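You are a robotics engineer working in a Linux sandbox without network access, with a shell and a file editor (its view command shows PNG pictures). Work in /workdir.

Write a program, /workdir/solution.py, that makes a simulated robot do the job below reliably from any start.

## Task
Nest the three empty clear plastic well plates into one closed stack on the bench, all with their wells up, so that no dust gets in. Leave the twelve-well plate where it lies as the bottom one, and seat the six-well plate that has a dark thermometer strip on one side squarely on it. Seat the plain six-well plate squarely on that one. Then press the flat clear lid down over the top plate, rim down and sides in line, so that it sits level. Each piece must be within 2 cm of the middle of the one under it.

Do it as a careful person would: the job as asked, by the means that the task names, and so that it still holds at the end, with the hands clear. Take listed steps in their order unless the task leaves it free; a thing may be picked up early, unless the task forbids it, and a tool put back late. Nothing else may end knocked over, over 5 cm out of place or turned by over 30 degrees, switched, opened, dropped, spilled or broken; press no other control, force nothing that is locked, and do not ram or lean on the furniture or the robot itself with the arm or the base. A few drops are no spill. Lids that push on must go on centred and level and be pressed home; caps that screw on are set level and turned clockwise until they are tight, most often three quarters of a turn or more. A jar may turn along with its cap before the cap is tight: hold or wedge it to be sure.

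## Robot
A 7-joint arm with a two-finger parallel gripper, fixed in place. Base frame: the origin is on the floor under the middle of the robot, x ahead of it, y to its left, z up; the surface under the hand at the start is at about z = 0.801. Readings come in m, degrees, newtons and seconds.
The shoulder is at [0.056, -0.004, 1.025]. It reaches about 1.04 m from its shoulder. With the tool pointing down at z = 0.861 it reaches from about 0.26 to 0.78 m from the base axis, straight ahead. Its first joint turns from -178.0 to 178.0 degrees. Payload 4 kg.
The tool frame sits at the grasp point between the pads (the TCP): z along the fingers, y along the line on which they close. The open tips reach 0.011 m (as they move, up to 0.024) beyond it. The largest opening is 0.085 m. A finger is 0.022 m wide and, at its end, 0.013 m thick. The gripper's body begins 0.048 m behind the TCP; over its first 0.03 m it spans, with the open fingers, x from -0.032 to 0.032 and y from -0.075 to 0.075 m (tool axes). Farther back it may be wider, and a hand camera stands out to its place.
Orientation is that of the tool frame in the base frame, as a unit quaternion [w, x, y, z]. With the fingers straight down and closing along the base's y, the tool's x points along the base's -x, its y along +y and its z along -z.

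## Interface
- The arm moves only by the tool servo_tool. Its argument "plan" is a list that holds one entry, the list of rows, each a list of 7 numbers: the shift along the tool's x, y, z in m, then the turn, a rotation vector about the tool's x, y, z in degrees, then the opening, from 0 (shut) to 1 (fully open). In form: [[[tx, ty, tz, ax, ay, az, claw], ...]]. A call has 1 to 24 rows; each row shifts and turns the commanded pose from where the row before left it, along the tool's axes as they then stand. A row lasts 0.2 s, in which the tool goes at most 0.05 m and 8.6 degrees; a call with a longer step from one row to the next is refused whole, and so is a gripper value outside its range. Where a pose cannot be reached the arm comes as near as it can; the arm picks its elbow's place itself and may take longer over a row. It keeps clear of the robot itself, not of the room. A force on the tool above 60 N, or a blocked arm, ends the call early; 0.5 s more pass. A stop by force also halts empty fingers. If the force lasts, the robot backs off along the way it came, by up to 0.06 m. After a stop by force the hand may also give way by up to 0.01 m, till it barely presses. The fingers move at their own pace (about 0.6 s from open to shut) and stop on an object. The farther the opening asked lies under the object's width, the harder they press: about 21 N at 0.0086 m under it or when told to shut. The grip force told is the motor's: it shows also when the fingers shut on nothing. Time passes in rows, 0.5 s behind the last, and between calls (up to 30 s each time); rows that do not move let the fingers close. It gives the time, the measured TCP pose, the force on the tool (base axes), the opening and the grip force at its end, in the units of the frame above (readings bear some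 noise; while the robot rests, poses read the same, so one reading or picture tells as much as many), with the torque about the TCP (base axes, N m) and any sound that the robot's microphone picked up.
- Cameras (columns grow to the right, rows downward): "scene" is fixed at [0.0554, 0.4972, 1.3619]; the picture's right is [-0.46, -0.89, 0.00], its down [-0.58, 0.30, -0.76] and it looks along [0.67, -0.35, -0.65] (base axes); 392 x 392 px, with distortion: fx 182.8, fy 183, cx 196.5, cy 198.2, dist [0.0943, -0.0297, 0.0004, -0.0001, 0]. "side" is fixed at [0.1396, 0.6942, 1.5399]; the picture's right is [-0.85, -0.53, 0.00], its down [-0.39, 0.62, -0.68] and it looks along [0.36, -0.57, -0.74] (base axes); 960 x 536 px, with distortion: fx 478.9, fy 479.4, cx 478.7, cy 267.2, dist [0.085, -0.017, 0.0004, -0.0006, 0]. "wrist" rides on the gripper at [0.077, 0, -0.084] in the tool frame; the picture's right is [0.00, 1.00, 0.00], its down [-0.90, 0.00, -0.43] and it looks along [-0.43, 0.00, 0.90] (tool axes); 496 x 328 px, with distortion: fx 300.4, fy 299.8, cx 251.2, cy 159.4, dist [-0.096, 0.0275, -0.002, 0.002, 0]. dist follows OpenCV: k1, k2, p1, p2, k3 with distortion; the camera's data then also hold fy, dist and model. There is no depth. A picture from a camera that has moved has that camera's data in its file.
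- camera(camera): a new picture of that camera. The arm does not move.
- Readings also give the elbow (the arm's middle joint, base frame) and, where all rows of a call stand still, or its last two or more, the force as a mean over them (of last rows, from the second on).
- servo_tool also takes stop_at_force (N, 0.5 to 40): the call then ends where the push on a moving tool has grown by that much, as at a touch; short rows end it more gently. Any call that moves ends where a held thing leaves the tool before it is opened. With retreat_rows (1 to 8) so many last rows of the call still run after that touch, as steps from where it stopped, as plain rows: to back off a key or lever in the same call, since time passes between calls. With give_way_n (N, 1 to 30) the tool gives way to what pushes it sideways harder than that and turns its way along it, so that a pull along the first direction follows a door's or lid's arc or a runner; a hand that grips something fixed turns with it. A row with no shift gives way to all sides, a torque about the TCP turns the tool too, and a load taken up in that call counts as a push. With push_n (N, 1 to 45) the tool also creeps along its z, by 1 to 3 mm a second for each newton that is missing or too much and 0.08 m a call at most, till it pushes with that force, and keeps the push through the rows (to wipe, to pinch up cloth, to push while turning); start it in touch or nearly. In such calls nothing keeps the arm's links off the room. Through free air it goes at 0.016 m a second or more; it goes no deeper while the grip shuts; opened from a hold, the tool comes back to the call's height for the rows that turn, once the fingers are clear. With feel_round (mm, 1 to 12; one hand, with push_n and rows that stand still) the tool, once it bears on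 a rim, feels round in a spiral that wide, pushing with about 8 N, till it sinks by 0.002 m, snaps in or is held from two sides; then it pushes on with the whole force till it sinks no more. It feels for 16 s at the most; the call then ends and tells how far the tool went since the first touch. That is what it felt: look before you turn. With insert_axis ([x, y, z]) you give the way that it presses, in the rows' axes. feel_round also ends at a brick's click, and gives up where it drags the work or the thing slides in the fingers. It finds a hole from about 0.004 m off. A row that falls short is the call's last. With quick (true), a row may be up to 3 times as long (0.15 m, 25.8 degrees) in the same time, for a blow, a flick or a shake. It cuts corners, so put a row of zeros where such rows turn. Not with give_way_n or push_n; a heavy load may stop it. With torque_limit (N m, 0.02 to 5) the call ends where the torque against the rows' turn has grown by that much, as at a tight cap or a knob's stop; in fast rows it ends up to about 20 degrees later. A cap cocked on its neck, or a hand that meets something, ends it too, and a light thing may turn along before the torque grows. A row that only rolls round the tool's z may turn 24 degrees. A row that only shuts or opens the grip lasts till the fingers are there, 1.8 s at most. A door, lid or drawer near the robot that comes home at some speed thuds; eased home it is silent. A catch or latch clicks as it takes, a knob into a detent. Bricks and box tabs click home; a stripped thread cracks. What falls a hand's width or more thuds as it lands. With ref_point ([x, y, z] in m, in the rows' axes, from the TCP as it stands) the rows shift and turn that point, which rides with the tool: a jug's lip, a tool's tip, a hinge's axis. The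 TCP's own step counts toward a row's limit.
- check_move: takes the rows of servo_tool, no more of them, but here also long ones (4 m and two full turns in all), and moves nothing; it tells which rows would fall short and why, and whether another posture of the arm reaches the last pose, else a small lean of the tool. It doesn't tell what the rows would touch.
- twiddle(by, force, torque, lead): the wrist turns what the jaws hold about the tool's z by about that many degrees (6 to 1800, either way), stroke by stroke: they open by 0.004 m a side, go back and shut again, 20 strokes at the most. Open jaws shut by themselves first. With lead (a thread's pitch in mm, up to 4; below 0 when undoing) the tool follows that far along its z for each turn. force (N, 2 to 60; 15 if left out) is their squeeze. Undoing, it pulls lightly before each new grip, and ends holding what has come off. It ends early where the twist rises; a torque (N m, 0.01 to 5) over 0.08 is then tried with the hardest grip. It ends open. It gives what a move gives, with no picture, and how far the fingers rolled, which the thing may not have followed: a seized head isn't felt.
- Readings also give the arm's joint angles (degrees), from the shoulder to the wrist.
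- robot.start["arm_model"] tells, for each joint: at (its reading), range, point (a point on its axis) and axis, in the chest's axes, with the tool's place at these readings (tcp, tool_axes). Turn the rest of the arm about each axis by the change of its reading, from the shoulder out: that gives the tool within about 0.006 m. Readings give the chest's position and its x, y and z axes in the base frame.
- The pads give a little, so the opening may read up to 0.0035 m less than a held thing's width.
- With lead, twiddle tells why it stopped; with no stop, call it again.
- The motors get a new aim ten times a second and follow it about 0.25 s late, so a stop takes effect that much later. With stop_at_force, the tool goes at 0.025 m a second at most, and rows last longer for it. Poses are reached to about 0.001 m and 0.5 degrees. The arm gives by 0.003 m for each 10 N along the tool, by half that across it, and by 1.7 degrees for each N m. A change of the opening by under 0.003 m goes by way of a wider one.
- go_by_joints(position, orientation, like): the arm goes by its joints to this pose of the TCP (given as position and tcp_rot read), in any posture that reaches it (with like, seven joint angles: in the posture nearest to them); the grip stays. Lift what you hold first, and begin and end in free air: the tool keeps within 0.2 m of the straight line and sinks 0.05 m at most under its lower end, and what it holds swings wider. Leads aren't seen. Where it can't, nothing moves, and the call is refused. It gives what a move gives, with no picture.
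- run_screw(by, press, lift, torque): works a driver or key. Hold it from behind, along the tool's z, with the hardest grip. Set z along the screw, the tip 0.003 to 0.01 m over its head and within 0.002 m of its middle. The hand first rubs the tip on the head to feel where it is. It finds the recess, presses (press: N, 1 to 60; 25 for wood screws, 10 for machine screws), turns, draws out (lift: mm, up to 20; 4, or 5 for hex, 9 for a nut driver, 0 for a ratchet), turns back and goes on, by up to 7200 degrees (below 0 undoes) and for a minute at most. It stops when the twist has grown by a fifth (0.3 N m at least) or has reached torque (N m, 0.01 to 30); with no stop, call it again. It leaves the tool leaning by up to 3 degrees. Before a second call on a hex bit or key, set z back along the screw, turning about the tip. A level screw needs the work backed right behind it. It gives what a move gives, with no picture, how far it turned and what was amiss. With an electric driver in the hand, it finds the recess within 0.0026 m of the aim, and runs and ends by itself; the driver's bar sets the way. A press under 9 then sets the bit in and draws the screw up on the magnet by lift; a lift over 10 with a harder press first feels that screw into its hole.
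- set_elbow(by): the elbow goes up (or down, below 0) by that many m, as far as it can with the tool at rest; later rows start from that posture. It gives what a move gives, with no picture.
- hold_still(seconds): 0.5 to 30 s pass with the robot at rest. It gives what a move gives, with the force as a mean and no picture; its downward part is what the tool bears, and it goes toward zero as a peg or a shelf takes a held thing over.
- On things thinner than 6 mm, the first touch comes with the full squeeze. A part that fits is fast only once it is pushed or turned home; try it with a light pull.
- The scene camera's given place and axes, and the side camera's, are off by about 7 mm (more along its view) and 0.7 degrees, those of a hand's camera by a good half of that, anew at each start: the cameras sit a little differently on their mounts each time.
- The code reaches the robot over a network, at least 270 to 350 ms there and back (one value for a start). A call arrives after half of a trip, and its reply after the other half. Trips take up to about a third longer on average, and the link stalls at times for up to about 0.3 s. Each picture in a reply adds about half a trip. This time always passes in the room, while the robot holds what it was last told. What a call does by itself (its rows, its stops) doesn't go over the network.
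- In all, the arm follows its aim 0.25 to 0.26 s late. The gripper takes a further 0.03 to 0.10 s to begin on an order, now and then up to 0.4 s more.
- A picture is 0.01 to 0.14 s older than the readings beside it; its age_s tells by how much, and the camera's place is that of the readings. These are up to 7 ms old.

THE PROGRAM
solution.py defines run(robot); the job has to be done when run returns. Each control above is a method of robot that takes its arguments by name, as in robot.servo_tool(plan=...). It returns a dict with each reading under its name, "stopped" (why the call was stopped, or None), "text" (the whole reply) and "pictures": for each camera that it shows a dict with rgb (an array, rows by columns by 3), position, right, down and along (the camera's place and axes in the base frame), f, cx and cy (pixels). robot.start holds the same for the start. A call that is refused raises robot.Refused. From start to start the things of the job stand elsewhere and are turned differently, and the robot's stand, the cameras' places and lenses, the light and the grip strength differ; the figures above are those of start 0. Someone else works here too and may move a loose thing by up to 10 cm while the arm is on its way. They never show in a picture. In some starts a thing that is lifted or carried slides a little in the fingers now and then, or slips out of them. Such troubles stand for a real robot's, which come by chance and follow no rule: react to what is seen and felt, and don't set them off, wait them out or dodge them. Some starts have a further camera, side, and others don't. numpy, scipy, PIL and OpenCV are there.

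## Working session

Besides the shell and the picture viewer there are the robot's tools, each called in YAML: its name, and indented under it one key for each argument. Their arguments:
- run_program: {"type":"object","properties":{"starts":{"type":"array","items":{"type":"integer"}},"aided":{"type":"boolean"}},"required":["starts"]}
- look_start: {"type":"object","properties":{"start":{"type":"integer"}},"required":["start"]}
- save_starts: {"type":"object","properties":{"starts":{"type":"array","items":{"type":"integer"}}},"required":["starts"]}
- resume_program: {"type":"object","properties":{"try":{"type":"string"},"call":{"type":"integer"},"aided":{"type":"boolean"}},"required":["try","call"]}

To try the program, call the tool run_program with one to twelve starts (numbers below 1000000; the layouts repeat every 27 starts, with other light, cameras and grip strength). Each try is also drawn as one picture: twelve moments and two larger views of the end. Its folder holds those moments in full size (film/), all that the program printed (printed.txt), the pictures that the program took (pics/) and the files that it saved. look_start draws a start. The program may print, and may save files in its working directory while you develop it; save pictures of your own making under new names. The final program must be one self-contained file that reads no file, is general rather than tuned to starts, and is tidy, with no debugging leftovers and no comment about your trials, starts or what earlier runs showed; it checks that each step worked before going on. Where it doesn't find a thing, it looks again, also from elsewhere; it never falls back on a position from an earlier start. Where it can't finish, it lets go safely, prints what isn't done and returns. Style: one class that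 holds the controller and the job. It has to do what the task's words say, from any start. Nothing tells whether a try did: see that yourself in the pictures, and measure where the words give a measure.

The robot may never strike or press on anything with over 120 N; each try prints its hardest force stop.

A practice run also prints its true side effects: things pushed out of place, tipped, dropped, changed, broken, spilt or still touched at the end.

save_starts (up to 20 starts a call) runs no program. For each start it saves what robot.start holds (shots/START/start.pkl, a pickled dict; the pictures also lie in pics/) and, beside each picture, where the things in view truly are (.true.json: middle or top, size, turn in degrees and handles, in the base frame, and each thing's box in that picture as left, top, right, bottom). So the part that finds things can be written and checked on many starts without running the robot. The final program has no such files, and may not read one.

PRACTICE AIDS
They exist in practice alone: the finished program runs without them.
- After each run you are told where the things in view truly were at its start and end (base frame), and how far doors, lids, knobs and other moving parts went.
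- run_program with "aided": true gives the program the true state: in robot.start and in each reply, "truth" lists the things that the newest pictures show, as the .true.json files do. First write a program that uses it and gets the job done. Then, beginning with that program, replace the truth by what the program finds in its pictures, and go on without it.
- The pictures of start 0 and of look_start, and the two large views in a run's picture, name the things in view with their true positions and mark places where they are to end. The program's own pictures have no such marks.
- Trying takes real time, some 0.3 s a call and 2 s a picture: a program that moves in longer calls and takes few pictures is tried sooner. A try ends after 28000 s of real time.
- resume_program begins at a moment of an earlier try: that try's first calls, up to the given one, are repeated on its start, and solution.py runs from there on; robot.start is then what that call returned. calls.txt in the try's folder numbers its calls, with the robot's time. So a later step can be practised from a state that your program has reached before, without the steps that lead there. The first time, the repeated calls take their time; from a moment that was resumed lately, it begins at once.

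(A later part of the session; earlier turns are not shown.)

```bash
cd /workdir; ls; wc -l src/*.py; cat src/a_geometry.py src/b_vision.py
```

```text
__pycache__
dev
pics
runs
shots
solution.py
src
src_bak1
src_bak2
src_bak3
start0
v
   91 src/a_geometry.py
  345 src/b_vision.py
  139 src/c_motion.py
  170 src/d_find.py
  131 src/e_plates.py
  131 src/f_lid.py
   45 src/g_job.py
 1052 total
"""Nest three clear well plates into one stack and close it with their lid.

Lengths are in m and poses are 4 x 4 matrices in the base frame. A part's frame lies in the
middle of its foot, with x along its long sides. The clear parts are seen with the wrist camera
by the thin bright lines of their moulded edges.
"""
from collections import deque
from contextlib import suppress
from itertools import cycle, islice
from operator import itemgetter
from types import SimpleNamespace

import cv2
import numpy as np
from numpy.linalg import inv, norm
from scipy.fft import fft2, ifft2
from scipy.ndimage import grey_opening
from scipy.spatial.transform import Rotation

BENCH = 0.800
PLATE_HEIGHT = 0.0203
NEST_RISE = 0.018           # from the foot of a plate to the foot of the one seated on it
LID_HEIGHT = 0.009
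LID_HALF_WIDTH = 0.043
JAW = 0.085
OPEN_TIPS, SHUT_TIPS = 0.0116, 0.0242      # how far the fingertips reach beyond the tool's frame
REACH = 0.705               # from the shoulder, with the tool upright
NEAR = 0.55                 # from the shoulder; the hand may turn freely within it
GRID, CELL = 384, 0.002     # the search grid on the bench
DOWN = np.diag([-1.0, 1.0, -1.0, 1.0])      # the tool's axes in the frame of the part under it
TITLES = {'twelve': 'twelve-well plate', 'strip': 'six-well plate with the strip',
          'plain': 'plain six-well plate', 'lid': 'lid'}
PLANE = (0, 1, 5)                           # the freedoms of a part that lies flat


def twist(v):
    """The pose made of a shift v[:3] and a rotation vector v[3:] in radians."""
    pose = np.eye(4)
    pose[:3, :3] = cv2.Rodrigues(np.array(v[3:], float))[0]
    pose[:3, 3] = v[:3]
    return pose


def shift(x=0.0, y=0.0, z=0.0):
    return twist([x, y, z, 0, 0, 0])


def turn(x=0.0, y=0.0, z=0.0):
    return twist([0, 0, 0, *np.radians([x, y, z])])


def parts_of(pose):
    """A pose's shift and its rotation vector in degrees."""
    return np.r_[pose[:3, 3], Rotation.from_matrix(pose[:3, :3]).as_rotvec(degrees=True)]


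def heading(pose):
    return np.degrees(np.arctan2(-pose[0, 1], pose[1, 1]))


def tilt(pose):
    return np.degrees(np.arccos(min(1.0, abs(pose[2, 2]))))


def level(pose, z):
    """The pose laid flat at the height z."""
    return shift(pose[0, 3], pose[1, 3], z) @ turn(z=heading(pose))


def apart(a, b):
    return norm(a[:2, 3] - b[:2, 3])


def wrap(angle, period=360):
    return (angle + period / 2) % period - period / 2


def carry(pose, points):
    return points @ pose[:3, :3].T + pose[:3, 3]


def overlap(a, b, gap=-0.01):
    """Whether two parts would come nearer to each other than the gap, seen from above."""
    points = carry(inv(b) @ a, np.array([[x, y, 0] for x in span(0.064, 0.016) for y in span(0.042, 0.014)]))
    return bool((abs(points[:, :2]) < [0.064 + gap, 0.042 + gap]).all(1).any())


def span(reach, step):
    return np.arange(-reach, reach + step / 2, step)


# ---- the parts' edges: rows of point, tangent and outward normal (zero if seen from all sides) ----

def outline(half_x, half_y, z, sided):
    rows = []
    for axis, half, other in ((0, half_x, half_y), (1, half_y, half_x)):
        for along in np.linspace(0.004 - half, half - 0.004, int(half / 0.0015)):
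            for sign in (-1, 1):
                point, tangent, normal = np.zeros((3, 3))
                point[[axis, 1 - axis, 2]] = along, sign * other, z
                tangent[axis], normal[1 - axis] = 1, sign * sided
                rows.append(np.r_[point, tangent, normal])
    return np.array(rows)


def plate_edges(columns, rows, pitch, radius):
    edges = [outline(0.0633, 0.04215, 0.0006, True), outline(0.0633, 0.04215, 0.0122, True),
             outline(0.0613, 0.04015, 0.0197, False)]
    a = np.linspace(0, 2 * np.pi, int(2 * np.pi * radius / 0.003), endpoint=False)
    rim = np.c_[radius * np.cos(a), radius * np.sin(a), 0 * a + 0.0202, -np.sin(a), np.cos(a), np.zeros((len(a), 4))]
    for x in span((columns - 1) / 2, 1):
        edges += [rim + np.r_[x * pitch, y * pitch, np.zeros(7)] for y in span((rows - 1) / 2, 1)]
    return np.vstack(edges)


LID_SIDES = outline(0.0645, 0.0435, 0.004, True)
SIX_WELLS = plate_edges(3, 2, 0.03912, 0.018)
EDGES = {
    'twelve': plate_edges(4, 3, 0.02601, 0.01155),
    'strip': SIX_WELLS,
    'plain': SIX_WELLS,
    'lid': np.vstack([outline(0.0634, 0.0424, 0.0005, True), outline(0.0634, 0.0424, 0.0082, False),
                      outline(0.060, 0.039, 0.0094, False)]),
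}


# ---- pictures ----

def sample(image, pixels):
    flat = pixels.reshape(-1, 2).astype(np.float32)
    padded = np.vstack([flat, np.zeros((-len(flat) % 256, 2), np.float32)]).reshape(-1, 256, 2)
    values = cv2.remap(image, padded, None, cv2.INTER_LINEAR, borderMode=cv2.BORDER_CONSTANT)
    return values.reshape(-1, *image.shape[2:])[:len(flat)].reshape(*pixels.shape[:-1], *image.shape[2:])


def doubled(normals):
    """Directions as vectors of twice their angle, so that opposite ones agree."""
    x, y = normals[..., 0], normals[..., 1]
    return np.stack([x * x - y * y, 2 * x * y], -1)


def bright_lines(image):
    """The thin bright lines of a log-brightness image, as doubled normals of length up to 1."""
    soft, fine = (cv2.GaussianBlur(image, (0, 0), sigma) for sigma in (0.9, 0.6))
    xx, yy, xy = (cv2.Sobel(soft, cv2.CV_32F, *order, ksize=3) for order in ((2, 0), (0, 2), (1, 1)))
    angle = np.arctan2(-2 * xy, yy - xx) / 2
    normal = np.dstack([np.cos(angle), np.sin(angle)])
    pixels = np.dstack(np.indices(image.shape, np.float32)[::-1])
    beside = [cv2.remap(fine, pixels + side * normal, None, cv2.INTER_LINEAR, borderMode=cv2.BORDER_REPLICATE)
              for side in (-2, 2)]
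    height = np.maximum(fine - np.maximum(*beside), 0)
    return doubled(normal) * (height ** 2 / (height ** 2 + 0.03 ** 2))[..., None]


def make_view(picture, mount_error):
    view = SimpleNamespace(focal=np.array([picture['f'], picture['fy']]), dist=picture['dist'],
                           centre=np.array([picture['cx'], picture['cy']]))
    axes = Rotation.from_matrix(np.c_[picture['right'], picture['down'], picture['along']])
    view.pose = twist([*picture['position'], *axes.as_rotvec()]) @ twist(mount_error)
    grey = picture['rgb'].astype(np.float32).mean(2)
    log, box = np.log(grey + 20), np.ones((9, 9), np.uint8)
    fingers = cv2.morphologyEx(np.uint8(grey < 0.55 * np.percentile(grey, 75)), cv2.MORPH_OPEN, box)
    view.free = np.pad(np.float32(1 - cv2.dilate(fingers, box))[3:-3, 3:-3], 3)
    view.lines = bright_lines(log) * view.free[..., None]
    view.smooth = cv2.GaussianBlur(log, (0, 0), 0.6)
    view.paper = cv2.morphologyEx(cv2.medianBlur(view.smooth, 3), cv2.MORPH_CLOSE, box[:7, :7])     # without its print
    view.faint = 1 / (1 + ((view.paper - cv2.erode(view.smooth, box[:5, :5])) / 0.45) ** 4)         # away from print
    return view


def project(view, points, mount_error=(0,) * 6):
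    local = carry(inv(view.pose @ twist(mount_error)), points)
    x, y = (np.clip(local[..., i] / np.maximum(local[..., 2], 1e-3), -1.3, 1.3) for i in (0, 1))
    k1, k2, p1, p2 = view.dist[:4]
    r2 = x * x + y * y
    radial = 1 + k1 * r2 + k2 * r2 * r2
    bent = [x * radial + 2 * p1 * x * y + p2 * (r2 + 2 * x * x), y * radial + p1 * (r2 + 2 * y * y) + 2 * p2 * x * y]
    return np.stack(bent, -1) * view.focal + view.centre


# ---- fitting edges to pictures ----

def shown(view, edges, pose):
    """The edge points that face the camera, with their pixels and their normals in the picture."""
    ray = carry(inv(pose), view.pose[:3, 3]) - edges[:, :3]
    edges = edges[(edges[:, 6:] * ray).sum(1) >= 0.12 * norm(edges[:, 6:], axis=1) * norm(ray, axis=1)]
    pixels = project(view, carry(pose, edges[:, :3]))
    along = project(view, carry(pose, edges[:, :3] + 1e-3 * edges[:, 3:6])) - pixels
    along /= norm(along, axis=1, keepdims=True) + 1e-9
    return edges[:, :3], pixels, along[:, ::-1] * [-1, 1]


def score(view, edges, pose):
    """How well the picture's bright lines bear out the pose, from about 0 to 1."""
    _, pixels, normals = shown(view, edges, pose)
    seen = max(sample(view.free, pixels).sum(), 0.55 * len(pixels))
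    return (sample(view.lines, pixels) * doubled(normals)).sum() / seen


def scan(view, edges, pose, changes, blur):
    """The best pose on a grid of small changes, given as values for some of a twist's six entries."""
    grid = np.stack(np.meshgrid(*changes.values(), indexing='ij'), -1).reshape(-1, len(changes))
    every = max(1, len(edges) * len(grid) // 1500000) | 1
    points, pixels, normals = (a[::every] for a in shown(view, edges, pose))
    slopes = [(project(view, carry(pose @ twist(1e-4 * np.eye(6)[i]), points)) - pixels) / 1e-4 for i in changes]
    moved = np.float32(pixels) + np.tensordot(np.float32(grid), np.float32(slopes), 1)
    found = sample(cv2.GaussianBlur(view.lines, (0, 0), blur), moved).reshape(len(grid), -1)
    best = np.zeros(6)
    best[list(changes)] = grid[np.argmax(found @ np.float32(doubled(normals).ravel()))]
    return pose @ twist(best)


def match(view, edges, pose, reach):
    """For each edge point, the sub-pixel place of the bright line next to it, its normal and a weight."""
    points, pixels, normals = shown(view, edges, pose)
    offsets, rows = span(reach + 2, 0.25), np.arange(len(points))
    across = pixels[:, None] + offsets[:, None] * normals[:, None]
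    along = (normals[:, ::-1] * [1, -1])[:, None]
    profile = sum(sample(view.smooth, across + side * along) for side in (-1.2, 0, 1.2)) / 3
    profile = cv2.GaussianBlur(profile, (7, 1), 1.4, sigmaY=0.01)
    left, middle, right, offsets = profile[:, :-16], profile[:, 8:-8], profile[:, 16:], offsets[8:-8]
    peak, last = 2 * middle - left - right, len(offsets) - 2
    best = np.argmax(np.minimum(peak, 0.25) + 0.05 * peak - 0.03 * (offsets / reach) ** 2, 1)
    for _ in range(4):
        best = np.clip(best, 1, last)
        best += np.argmax([peak[rows, best + k] for k in (-1, 0, 1)], 0) - 1
    good = (best >= 1) & (best <= last)
    best = np.clip(best, 1, last)
    a, b, c = (peak[rows, best + k] for k in (-1, 0, 1))
    offset = offsets[best] + 0.125 * np.clip((a - c) / np.minimum(a - 2 * b + c, -1e-6), -1, 1)
    found = pixels + offset[:, None] * normals
    left, middle, right = left[rows, best], middle[rows, best], right[rows, best]
    height = middle - np.maximum(left, right)
    good &= (height > 0.012) & (sample(view.free, found) > 0.99)
    weights = np.clip(height / 0.05, 0, 1) / (1 + ((left - right) / 0.2) ** 2)
    return points[good], found[good], normals[good], weights[good]


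def adjust(views, edges, poses, reach, sizes, apply):
    """One robust least-squares step. apply turns the unknowns, of these sizes, into a pose and a mount error."""
    matches = [match(view, edges, pose, reach) for view, pose in zip(views, poses)]

    def misfit(unknowns):
        pose, mount_error = apply(unknowns)
        return np.concatenate([((project(view, carry(pose, points), mount_error) - found) * normals).sum(1)
                               for view, (points, found, normals, _) in zip(views, matches)])

    weights, step = np.concatenate([m[3] for m in matches]), np.zeros(len(sizes))
    misses = misfit(step)
    slopes = np.stack([(misfit(1e-5 * unit) - misses) / 1e-5 for unit in np.eye(len(sizes))], 1)
    for _ in range(6):
        trust = weights / (1 + ((misses + slopes @ step) / 0.5) ** 2)
        step = -np.linalg.solve(slopes.T @ (slopes * trust[:, None]) + np.diag(np.power(sizes, -2.0)),
                                slopes.T @ (trust * misses))
    return apply(step)


def refine(view, edges, pose, freedoms=range(6)):
    sizes = np.full(6, 1e-7)
    sizes[list(freedoms)] = np.repeat([0.01, 0.1], 3)[list(freedoms)]
    for reach in (2, 1.5, 1.25):
        pose, _ = adjust([view], edges, [pose], reach, sizes, lambda x: (pose @ twist(x), np.zeros(6)))
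    return pose


def locate(view, edges, pose, reach=0.008, swing=0.08):
    """The pose of a part that lies near the given one, in the same plane."""
    pose = scan(view, edges, pose, {0: span(reach, 0.001), 1: span(reach, 0.001), 5: span(swing, 0.02)}, 0.8)
    return refine(view, edges, pose, PLANE)


def locate_freely(view, edges, pose, reach=0.005, heights=span(0.006, 0.0015), lean=0.04):
    """The same for a part that may also lie higher, lower or tilted."""
    pose = scan(view, edges, pose, {0: span(reach, 0.001), 1: span(reach, 0.001), 2: heights,
                                    5: span(0.04, 0.02)}, 1.0)
    pose = scan(view, edges, pose, {0: span(0.001, 0.001), 1: span(0.001, 0.001), 2: span(0.0015, 0.0015),
                                    3: span(lean, 0.02), 4: span(lean, 0.02)}, 0.7)
    return refine(view, edges, pose)


def locate_askew(view, edges, pose):
    """The same for a part that may be well away from the given height and tilt."""
    moves = {0: span(0.008, 0.002), 1: span(0.008, 0.002), 2: span(0.012, 0.003), 5: span(0.06, 0.03)}
    trials = [scan(view, edges, pose @ turn(x, y), moves, 1.5) for x in span(8, 4) for y in span(24, 4)]
    trials = [refine(view, edges, trial) for trial in trials]
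    return locate_freely(view, edges, max(trials, key=lambda trial: score(view, edges, trial)))


# ---- searching a whole picture ----

def ground(view, pixels, z):
    """Where the pixels' rays meet the level z, as complex numbers x + iy."""
    rays = cv2.undistortPoints(((pixels - view.centre) / view.focal)[:, None], np.eye(3), np.array(view.dist))[:, 0]
    rays = np.c_[rays, np.ones(len(rays))] @ view.pose[:3, :3].T
    points = view.pose[:2, 3] + rays[:, :2] * (z - view.pose[2, 3]) / np.minimum(rays[:, 2:], -0.05)
    return points @ [1, 1j]


def spectrum(places, weights):
    """The Fourier transform of weights dropped at these places on the search grid."""
    grid = np.zeros((GRID, GRID), np.complex64)
    np.add.at(grid, (np.rint(places.imag / CELL).astype(int) % GRID, np.rint(places.real / CELL).astype(int) % GRID),
              weights)
    return fft2(grid)


def votes(view, field, order, z, middle):
    """A field of edge normals (order 1) or doubled ones (order 2) in a picture, laid on the level z."""
    rows, columns = np.nonzero(norm(field, axis=2) > 0.03)
    rows, columns = np.r_[rows, 0], np.r_[columns, 0]
    values, pixels = field[rows, columns] @ [1, 1j], np.c_[columns, rows]
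    angle = np.angle(values) / order
    places = ground(view, pixels, z)
    along = ground(view, pixels + np.c_[-np.sin(angle), np.cos(angle)], z) - places
    weights = abs(values) * abs(along) / CELL * np.exp(1j * order * np.angle(1j * along))
    weights[abs(places - middle) > CELL * GRID / 2 - 0.03] = 0
    return spectrum(places - middle, weights)


def tint_edges(view):
    """The sharp but faint steps in brightness on the white bench."""
    white = cv2.erode(np.uint8(view.paper > np.percentile(view.paper, 80) - 0.25), np.ones((9, 9), np.uint8))
    sharp = cv2.GaussianBlur(view.paper, (0, 0), 1.2) - cv2.GaussianBlur(view.paper, (0, 0), 5)
    slope = np.dstack(np.gradient(sharp)[::-1])
    size = norm(slope, axis=2)
    return slope * (white * view.free * size / (size ** 2 + 0.007 ** 2) / 2)[..., None]


def tint(view, pose):
    """How far the bench is a little darker inside the lid's outline than outside it, from 0 to 1."""
    inside, outside = (project(view, carry(pose, LID_SIDES[:, :3] + d * LID_SIDES[:, 6:])) for d in (-0.008, 0.008))
    step = sample(view.paper, outside) - sample(view.paper, inside)
    white = sample(view.paper, inside) > np.percentile(view.paper, 80) - 0.3
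    return np.mean(np.clip(step / 0.06, 0, 1) * (step < 0.18) * white)


def likeness(view, name, pose):
    """The score of a pose, leaning on what tells this kind of part from the others."""
    edges = EDGES[name]
    if name == 'lid':
        return score(view, edges, pose) + 0.3 * tint(view, pose)
    overall = score(view, edges, pose)
    return min(overall, 1.5 * score(view, edges[edges[:, 2] > 0.02], pose))


def spot(view, name, z, avoid=()):
    """Search a picture for one kind of part standing at the height z; gives (likeness, pose) pairs, best first."""
    edges = EDGES[name]
    top = edges[norm(edges[:, 6:], axis=1) == 0]
    middle = ground(view, view.centre[None] + [0, 40], z)[0]
    frequency = np.hypot(*np.meshgrid(*[np.fft.fftfreq(GRID)] * 2))
    narrow, wide, broad = (np.float32(np.exp(-2 * (np.pi * sigma * frequency) ** 2)) for sigma in (0.9, 1.5, 4))
    lines = votes(view, view.lines * view.faint[..., None], 2, z + top[:, 2].mean(), middle)
    cues = [(top, top[:, 3:5] @ [1j, -1], 2, lines * (narrow - broad))]
    if name == 'lid':
        cues.append((LID_SIDES, LID_SIDES[:, 6:8] @ [1, 1j], 1, votes(view, tint_edges(view), 1, z + 0.004, middle) * wide))
    best, best_yaw = np.zeros((2, GRID, GRID))
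    for yaw in range(0, 180, 4):
        spin = np.exp(1j * np.radians(yaw))
        product = sum(seen * spectrum(points[:, :2] @ [1, 1j] * spin, (normals * spin) ** order / len(points)).conj()
                      for points, normals, order, seen in cues)
        response = np.fft.fftshift(ifft2(product).real)
        best_yaw[response > best] = yaw
        best = np.maximum(best, response)
    steps = (np.arange(GRID) - GRID // 2) * CELL
    places, found = middle + steps + 1j * steps[:, None], []
    for pose in avoid:
        best[abs(places - complex(*pose[:2, 3])) < 0.065] = 0
    for _ in range(3):
        if best.max() < 0.05:
            break
        near = abs(places - places.flat[best.argmax()]) < 0.075
        rivals, trials = best * near, []
        while len(trials) < 3 and rivals.max() > 0.6 * best.max():
            place, yaw = places.flat[rivals.argmax()], best_yaw.flat[rivals.argmax()]
            rivals[abs(places - place) < 0.012] = 0
            pose = locate(view, edges, shift(place.real, place.imag, z) @ turn(z=yaw), 0.005, 0.06)
            trials.append((likeness(view, name, pose), pose))
        fit, pose = max(trials, key=itemgetter(0))
        if not any(overlap(pose, other) for other in [*avoid, *(item[1] for item in found if item[0] > fit)]):
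            found.append((fit, pose))
        best[near] = 0
    return sorted(found, key=itemgetter(0), reverse=True)


def spot_freely(view, name, planes):
    """The same for a part that stands on or near any of these planes."""
    found = []
    for plane in planes:
        seen = SimpleNamespace(**{**vars(view), 'pose': inv(plane) @ view.pose})
        poses = [locate_freely(view, EDGES[name], plane @ pose) for _, pose in spot(seen, name, 0.0)[:2]]
        found += [(likeness(view, name, pose), pose) for pose in poses]
    return sorted(found, key=itemgetter(0), reverse=True)


def resting_planes(near):
    """How a part may have come to rest about a place: on top of something, or leaning on it."""
    middle = shift(*near[:2, 3], BENCH)
    return ([middle @ shift(z=z) for z in (0.005, 0.021, 0.039)]
            + [middle @ shift(z=0.055 * np.sin(np.radians(slope))) @ turn(z=way) @ turn(y=slope)
               for slope, step in ((10, 60), (21, 36)) for way in range(0, 360, step)])


def strip_signs(view, pose):
    """For each long side of a plate: how sharply it darkens at an end of the strip's place, and how well it is seen."""
    signs, x = [], span(0.040, 0.001)
    for side in (-1, 1):
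        foot, band, head = (project(view, carry(pose, np.c_[x, 0 * x + side * 0.043, 0 * x + z]))
                            for z in (0.001, 0.0045, 0.008))
        along = (band[-1] - band[0]) / norm(band[-1] - band[0])
        height = abs((head - foot).mean(0) @ [along[1], -along[0]])
        shade = grey_opening(sample(view.smooth, band), 9)      # without the bright rims in front of it
        clear = (sample(view.free, band) > 0.9) & (shade < np.percentile(view.smooth, 80) + 0.12)
        middle, steps = abs(x) < 0.0195, []
        for end in (-1, 1):
            inside, outside = (abs(end * x - place) < 0.003 for place in (0.0175, 0.0265))
            if clear[middle].mean() > 0.75 and clear[outside].all():
                steps.append(np.median(shade[outside]) - max(np.median(shade[middle]), np.median(shade[inside])))
        signs.append((min(max([0, *steps]), 0.4), np.clip(height - 2.7, 0, 2) * len(steps) / 2))
    return np.array(signs)


def calibrate(views, edges, pose):
    """The error of the camera's given place on the hand, from several views of one plate on the bench."""
    poses = [locate_freely(view, edges, locate(view, edges, pose, 0.012), heights=span(0.009, 0.0015), lean=0.02)
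             for view in views]
    mount_error = np.zeros(6)
    for reach in (1.5, 1.5, 1.25):
        pose, change = adjust(views, edges, poses, reach, np.repeat([0.004, 0.008, 0.1, 0.0005, 0.005, 1], [3, 3, 2, 1, 2, 1]),
                              lambda x: (pose @ twist(x[6:]), x[:6]))
        for view in views:
            view.pose = view.pose @ twist(change)
        poses, mount_error = [pose] * len(views), mount_error + change
    return mount_error, pose
```

```bash
cd /workdir; cat src/c_motion.py src/d_find.py
```

```text
class Stacker:
    """The arm's controller and the job."""

    def __init__(self, robot):
        self.robot = robot
        self.now = robot.start
        self.aim = self.tool()
        self.opening = JAW
        self.shoulder = (np.array(self.now['chest position']) + self.now['arm_model']['point'][1])[:2]
        self.mount = inv(self.aim) @ make_view(robot.start['pictures']['wrist'], np.zeros(6)).pose
        self.mount_error = np.zeros(6)
        self.views = deque(maxlen=12)
        self.stations = cycle(self.survey_spots())
        self.hints = []             # (likeness, name, pose) from wide views, not yet looked at closely
        self.place = {}             # the last known pose of each part
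        self.least_darkness = 0.25  # for a strip to count; less once the other six-well plate has shown none
        self.stack = ['twelve']
        self.held, self.grasp = None, None      # the part in the hand, and its pose in the tool's frame
        self.upset = None           # a part that may not lie flat after a mishap
        self.corners = cycle((0, 180))          # the corner of the stack at which a plate is hooked in

    # ---- moving ----

    def tool(self):
        """The measured pose of the tool."""
        w, x, y, z = self.now['tcp_rot']
        return twist([*self.now['position'], *Rotation.from_quat([x, y, z, w]).as_rotvec()])

    def force(self):
        return np.array(self.now.get('mean force', self.now['wrist_force']))

    def follow(self, poses, rest=0, **options):
        """Take the tool through the poses, one row each. Tells whether it met a force stop."""
        poses = list(poses)
        poses += [poses[-1] if poses else self.aim] * rest
        for first in range(0, len(poses), 24):
            rows = []
            for pose in poses[first:first + 24]:
                rows.append([*parts_of(inv(self.aim) @ pose).tolist(), self.opening / JAW])
                self.aim = pose
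            self.now = self.robot.servo_tool(plan=[rows], **options)
            stop = self.now['stopped']
            miss = parts_of(inv(self.aim) @ self.tool())
            short = (norm(miss[:3]) > 0.015 or norm(miss[3:]) > 3) and norm(self.force()) < 4
            if stop or short or 'push_n' in options:
                self.aim = self.tool()
            if stop and ('left the tool' in stop or 'stop_at_force' not in options):
                raise RuntimeError(f'the move was stopped: {stop}')
            if stop:
                return True
            if short and 'push_n' not in options:
                print('SHORT', miss, self.now['joint angles'])  #D
                raise RuntimeError('the arm fell short of a pose')
        return False

    def move(self, goal, step=0.04, swing=8.0, rest=0, **options):
        """Go straight to the goal, by at most step and swing (degrees) in a row."""
        way = parts_of(inv(self.aim) @ goal)
        count = int(max(norm(way[:3]) / step, norm(way[3:]) / swing)) + 1
        way[3:] = np.radians(way[3:])
        return self.follow([self.aim @ twist(way * i / count) for i in range(1, count + 1)], rest, **options)

    def rise(self, by, **options):
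        return self.move(shift(z=by) @ self.aim, **options)

    def set_jaws(self, opening):
        self.opening = opening
        self.follow([], rest=2)

    def settle(self, goal, tolerance=0.0004):
        """Nudge the tool until it is measured at the goal."""
        for _ in range(6):
            miss = parts_of(inv(self.tool()) @ goal)
            if norm(miss[:2]) < tolerance and abs(miss[2]) < 0.001 and norm(miss[3:]) < 0.3:
                return
            self.move(self.aim @ twist([*0.6 * miss[:3], *np.radians(0.5 * miss[3:])]), rest=2)

    def press(self, newtons, poses=(), rest=5):
        """Push straight down with this force while going through the poses."""
        self.follow(poses, rest, push_n=newtons, insert_axis=(-self.aim[2, :3]).tolist())
        self.aim = shift(z=-0.0003 * self.force()[2]) @ self.aim

    def polar(self, pose):
        """A tool pose as radius and bearing from the shoulder, height, wrist roll and lean."""
        x, y = pose[:2, 3] - self.shoulder
        bearing, yaw = np.degrees(np.arctan2(y, x)), heading(pose)
        lean = parts_of(DOWN @ turn(z=-yaw) @ pose)[3:]
        return np.array([np.hypot(x, y), bearing, pose[2, 3], wrap(yaw - bearing + 180), *lean])

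    def from_polar(self, radius, bearing, z, roll, *lean):
        above = shift(*self.shoulder) @ turn(z=bearing) @ shift(radius, 0, z)
        return above @ turn(z=roll - 180) @ DOWN @ turn(*lean)

    def roll(self):
        """The wrist's roll, counted on as its joint does; at 0 the camera stands out away from the robot."""
        joint = self.now['joint angles'][6]
        return joint + wrap(self.polar(self.aim)[3] - joint)

    def travel(self, goal, height=0.91):
        """Go to the goal in a line above the things on the bench; the camera swings outwards only near the robot."""
        start, end = self.polar(self.aim), self.polar(goal)
        start[3] = self.roll()
        if abs(end[3]) > 172 and end[3] * start[3] < 0:
            end[3] -= np.sign(end[3]) * 360
        stops = np.array([start, end])
        if apart(self.aim, goal) > 0.03 or abs(end[3] - start[3]) > 10:
            way = np.linspace(start, end, 5)
            line = np.linspace(*(complex(*(pose[:2, 3] - self.shoulder)) for pose in (self.aim, goal)), 5)
            way[:, 0], way[:, 1] = np.clip(abs(line), 0.27, max(REACH - 0.015, end[0] * (tilt(goal) > 3))), np.angle(line, True)
            way[:, 2] = np.linspace(max(start[2], height), max(end[2], height), 5)
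            if abs(end[3] - start[3]) > 10 and abs(np.linspace(start[3], end[3])).min() < 85:
                if way[:, 0].min() > NEAR:
                    way[2, 0] = NEAR
                inner = np.flatnonzero(way[:, 0] <= NEAR)
                way = np.insert(way, inner[0], way[inner[0]], axis=0)
                way[:, 3] = np.interp(range(6), [inner[0], inner[-1] + 1], [start[3], end[3]])
            stops = np.vstack([start, way, end])
        radius, bearing = stops[:, 0], np.radians(stops[:, 1])
        stops[:, :4] = np.c_[radius * np.cos(bearing), radius * np.sin(bearing), stops[:, 2], stops[:, 1] + stops[:, 3] - 180]
        poses = []
        for a, b in zip(stops, stops[1:]):
            count = int(np.ceil(max(norm((b - a)[:3]) / 0.045, (abs(b - a)[3] + norm((b - a)[4:])) / 8.2) - 1e-3))
            poses += [shift(*self.shoulder) @ shift(*v[:3]) @ turn(z=v[3]) @ DOWN @ turn(*v[4:])
                      for v in np.linspace(a, b, count + 1)[1:]]
        self.follow(poses, rest=2)
        if abs(self.now['joint angles'][2]) > 40:
            self.now = self.robot.set_elbow(by=0.4)
        if self.now['joint angles'][5] < 15: print('   WRIST', self.now['time'], self.now['joint angles'])  #D

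    def radius(self, pose):
        return norm(pose[:2, 3] - self.shoulder)

    def facing(self, part):
        """The part's pose or its half turn, whichever suits the wrist and keeps the camera clear of far things."""
        roll = self.polar(part @ DOWN)[3]
        rolls = np.array([roll, wrap(roll + 180)])
        unfit = abs(rolls) < 85 if self.radius(part) > NEAR else abs(rolls) > 160
        return part @ turn(z=180 * np.argmin(abs(rolls - self.roll()) + 1000 * unfit))

    # ---- finding ----

    def view(self):
        self.views.append(make_view(self.robot.camera(camera='wrist')['pictures']['wrist'], self.mount_error))
        return self.views[-1]

    def survey_spots(self):
        """Three different rounds over all of the bench that the arm can reach, as radius, bearing and height."""
        for offset, farther, lower in ((0, 0, 0), (0.5, 0.05, 0.03), (-0.25, -0.05, 0.02)):
            for bearing in np.arange(55, -60, -27) + 27 * offset:
                yield 0.39 + farther, bearing, 1.03 - lower
            for bearing in np.arange(-64, 70, 18) + 18 * offset:
                yield 0.64 + farther, bearing, 0.965 - lower

    def wide_view(self, radius, bearing, z):
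        """Look at a spot on the bench from above and from the robot's side."""
        near = np.clip(radius - 0.02, 0.33, 0.59)
        lean = 20 - np.degrees(np.arctan2(radius - near + 0.075, z + 0.08 - BENCH))
        self.travel(self.from_polar(near, bearing, z, np.copysign(168, self.roll()), 0, lean, 0))
        return self.view()

    def height_of(self, name):
        return BENCH + NEST_RISE * (self.stack.index(name) if name in self.stack else 0)

    def others(self, name):
        """The places that other parts take up; for a stacked plate, those of the parts away from the stack."""
        poses = [pose for other, pose in self.place.items() if other not in (name, self.held)]
        return [pose for pose in poses if name not in self.stack or not overlap(pose, self.place.get(name, np.eye(4)))]

    def sightings(self, view, name, near):
        """Where a view shows such a part, as (likeness, pose) pairs, best first."""
        z = self.height_of(name)
        if not self.mount_error.any():
            found = spot_freely(view, name, [shift(z=z + error) for error in span(0.007, 0.007)])
            return [(fit, level(pose, z)) for fit, pose in found]
        found = spot(view, name, z, self.others(name))
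        for planes in ([near], resting_planes(near)):
            if name == self.upset and not (found and found[0][0] > 0.5):
                found += [item for item in spot_freely(view, name, planes) if self.may_rest(name, item[1])]
                found.sort(key=itemgetter(0), reverse=True)
        return found

    def may_rest(self, name, pose):
        """Whether a loose part can lie so, rather than it being a sight of one of the others."""
        top = self.height_of(self.stack[-1]) + 0.012 if name != 'lid' else np.inf
        inside = tilt(pose) < 5 and pose[2, 3] < top and any(overlap(pose, other) for other in self.others(name))
        return pose[2, 3] > BENCH - 0.003 and not inside

    def take_hints(self, view, wanted):
        """Note what a wide view shows of the wanted part and of those not yet seen."""
        names = [name for name in TITLES if name == wanted or name not in self.place]
        if 'strip' in names and 'plain' in names:
            names.remove('plain')
        for name in names:
            for fit, pose in spot(view, name, self.height_of(name), self.others(name)):
                if fit > 0.2 and self.radius(pose) < 0.88:
                    self.hints.append((fit, name, pose))
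        plates = [pose for fit, name, pose in self.hints if name != 'lid' and fit > 0.35]
        self.hints = [hint for hint in self.hints if hint[1] != 'lid' or all(apart(hint[2], p) > 0.04 for p in plates)]

    def best_hints(self, name, least):
        while True:
            hints = [hint for hint in self.hints if EDGES[hint[1]] is EDGES[name] and hint[0] > least
                     and abs(hint[2][2, 3] - self.height_of(name)) < 0.005]
            if not hints:
                return
            pose = max(hints, key=itemgetter(0))[2]
            self.hints = [hint for hint in self.hints if EDGES[hint[1]] is not EDGES[name] or apart(hint[2], pose) > 0.03]
            yield pose

    def guesses(self, name):
        """Where a part may be: where it was last seen, near there, or anywhere on the bench."""
        if name in self.place:
            yield self.place[name]
            view = self.wide_view(*self.polar(self.place[name] @ DOWN)[:2], 1.0)
            yield from (pose for fit, pose in self.sightings(view, name, self.place[name])[:2] if fit > 0.25)
        for count, station in enumerate(islice(self.stations, 39)):
            yield from self.best_hints(name, 0.3 if count < 13 else 0.2)
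            self.take_hints(self.wide_view(*station), name)

    def look_over(self, pose, aside=(0, 0)):
        """A close view of a part; one that is out of reach is seen from the robot's side."""
        goal = level(pose, pose[2, 3]) @ shift(*aside, 0.085) @ DOWN
        radius, bearing, z, roll = self.polar(goal)[:4]
        if radius > REACH + 0.02:
            roll = np.copysign(165, self.roll())
        self.travel(self.from_polar(min(radius, REACH - 0.01), bearing, z, roll, 0, 0, 0))
        return self.view()

    def inspect(self, name, guess):
        """The pose of such a part at or near the guess, measured from right over it, or None."""
        misses = 0
        for _ in range(5):
            guess = self.facing(guess)
            found = self.sightings(self.look_over(guess, (-0.03 * misses, 0)), name, guess)
            print('   inspect', name, *['%.2f %s t%.0f' % (f, xy(p), tilt(p)) for f, p in found[:1]])  #D
            if not found or found[0][0] < 0.38:
                if misses or not found or found[0][0] < 0.22:
                    return None
                misses += 1
                continue
            rivals = [pose for fit, pose in found if fit > 0.8 * found[0][0] and not overlap(pose, found[0][1])]
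            pose = min([found[0][1], *rivals], key=lambda pose: apart(pose, guess))
            pose = pose @ turn(z=180 * (pose[:2, 0] @ guess[:2, 0] < 0))
            if apart(pose, guess) < 0.02 and abs(wrap(heading(pose) - heading(guess))) < 10:
                return pose
            guess = pose
        return None

    def strip_darkness(self, pose):
        """How plainly a six-well plate shows the dark strip; looks at its long sides until both have been seen well."""
        for aside in (0.075, -0.075, 0.12, -0.12, None):
            signs = np.zeros((1, 2, 2))
            for view in self.views:
                seen = locate(view, SIX_WELLS, pose, 0.003, 0.02)
                if likeness(view, 'strip', seen) > 0.28:
                    signs = np.vstack([signs, [strip_signs(view, seen)]])
            weights = signs[..., 1].sum(0)
            darker = (signs[..., 0] * signs[..., 1]).sum(0) / np.maximum(weights, 1)
            print('   strip', darker, weights)  #D
            if aside is None or ((darker > 0.33) & (weights > 1.5)).any() or ((darker < 0.1) & (weights > 1.5)).all():
                return darker.max()
            goal = self.polar(pose @ shift(0, aside, 0.09) @ DOWN)
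            goal[0] = min(goal[0], max(self.radius(pose) - 0.01, NEAR), REACH - 0.015)
            if abs(aside) > 0.1:
                self.wide_view(*goal[:2], 0.97)
            else:
                self.travel(self.from_polar(*goal))
                self.view()

    def find(self, name):
        for guess in self.guesses(name):
            pose = self.inspect(name, guess)
            if pose is None:
                continue
            self.hints = [hint for hint in self.hints if not overlap(hint[2], pose)]
            unsure = name == 'strip' and name not in self.stack and (
                name not in self.place or apart(pose, self.place[name]) > 0.02) and pose[2, 3] < BENCH + 0.002
            if unsure:
                last_view, over = self.views[-1], self.aim
                darkness = self.strip_darkness(pose)
                if darkness < self.least_darkness:
                    if 'plain' in self.place:
                        self.hints.append((1.0, name, self.place['plain']))
                    self.place['plain'], self.least_darkness = pose, np.clip(darkness + 0.08, 0.12, 0.25)
                    continue
                if self.views[-1] is not last_view:
                    self.travel(over)
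                    self.view()
            self.place[name] = pose
            if name in self.stack:
                self.place.update({member: level(pose, self.height_of(member)) for member in self.stack})
            return pose
        raise LookupError(f'the {TITLES[name]} was not found')

    def calibrate(self, name):
        """Learn how the camera sits on the hand from four views of a plate."""
        pose, views = self.find(name), []
        radius, bearing = self.polar(pose @ DOWN)[:2]
        side = 1 if self.roll() > 0 else -1
        for roll, x, y, z in ((-15, 0, 0, 0.89), (45, 0.02, -0.04, 0.91), (105, 0, 0.04, 0.93), (165, 0, 0, 0.89)):
            self.travel(self.from_polar(radius, bearing, z, side * roll, 0, 0, 0) @ shift(x, y), height=0.89)
            views.append(self.view())
        error, pose = calibrate(views, EDGES[name], pose)
        print('   cal', error[:3] * 1e3, np.degrees(error[3:]), np.array([score(view, EDGES[name], pose) for view in views]))  #D
        if min(score(view, EDGES[name], pose) for view in views) < 0.35:
            raise RuntimeError(f'the views of the {TITLES[name]} do not agree')
        self.mount_error, self.place[name] = error, pose
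        self.views.clear()
```

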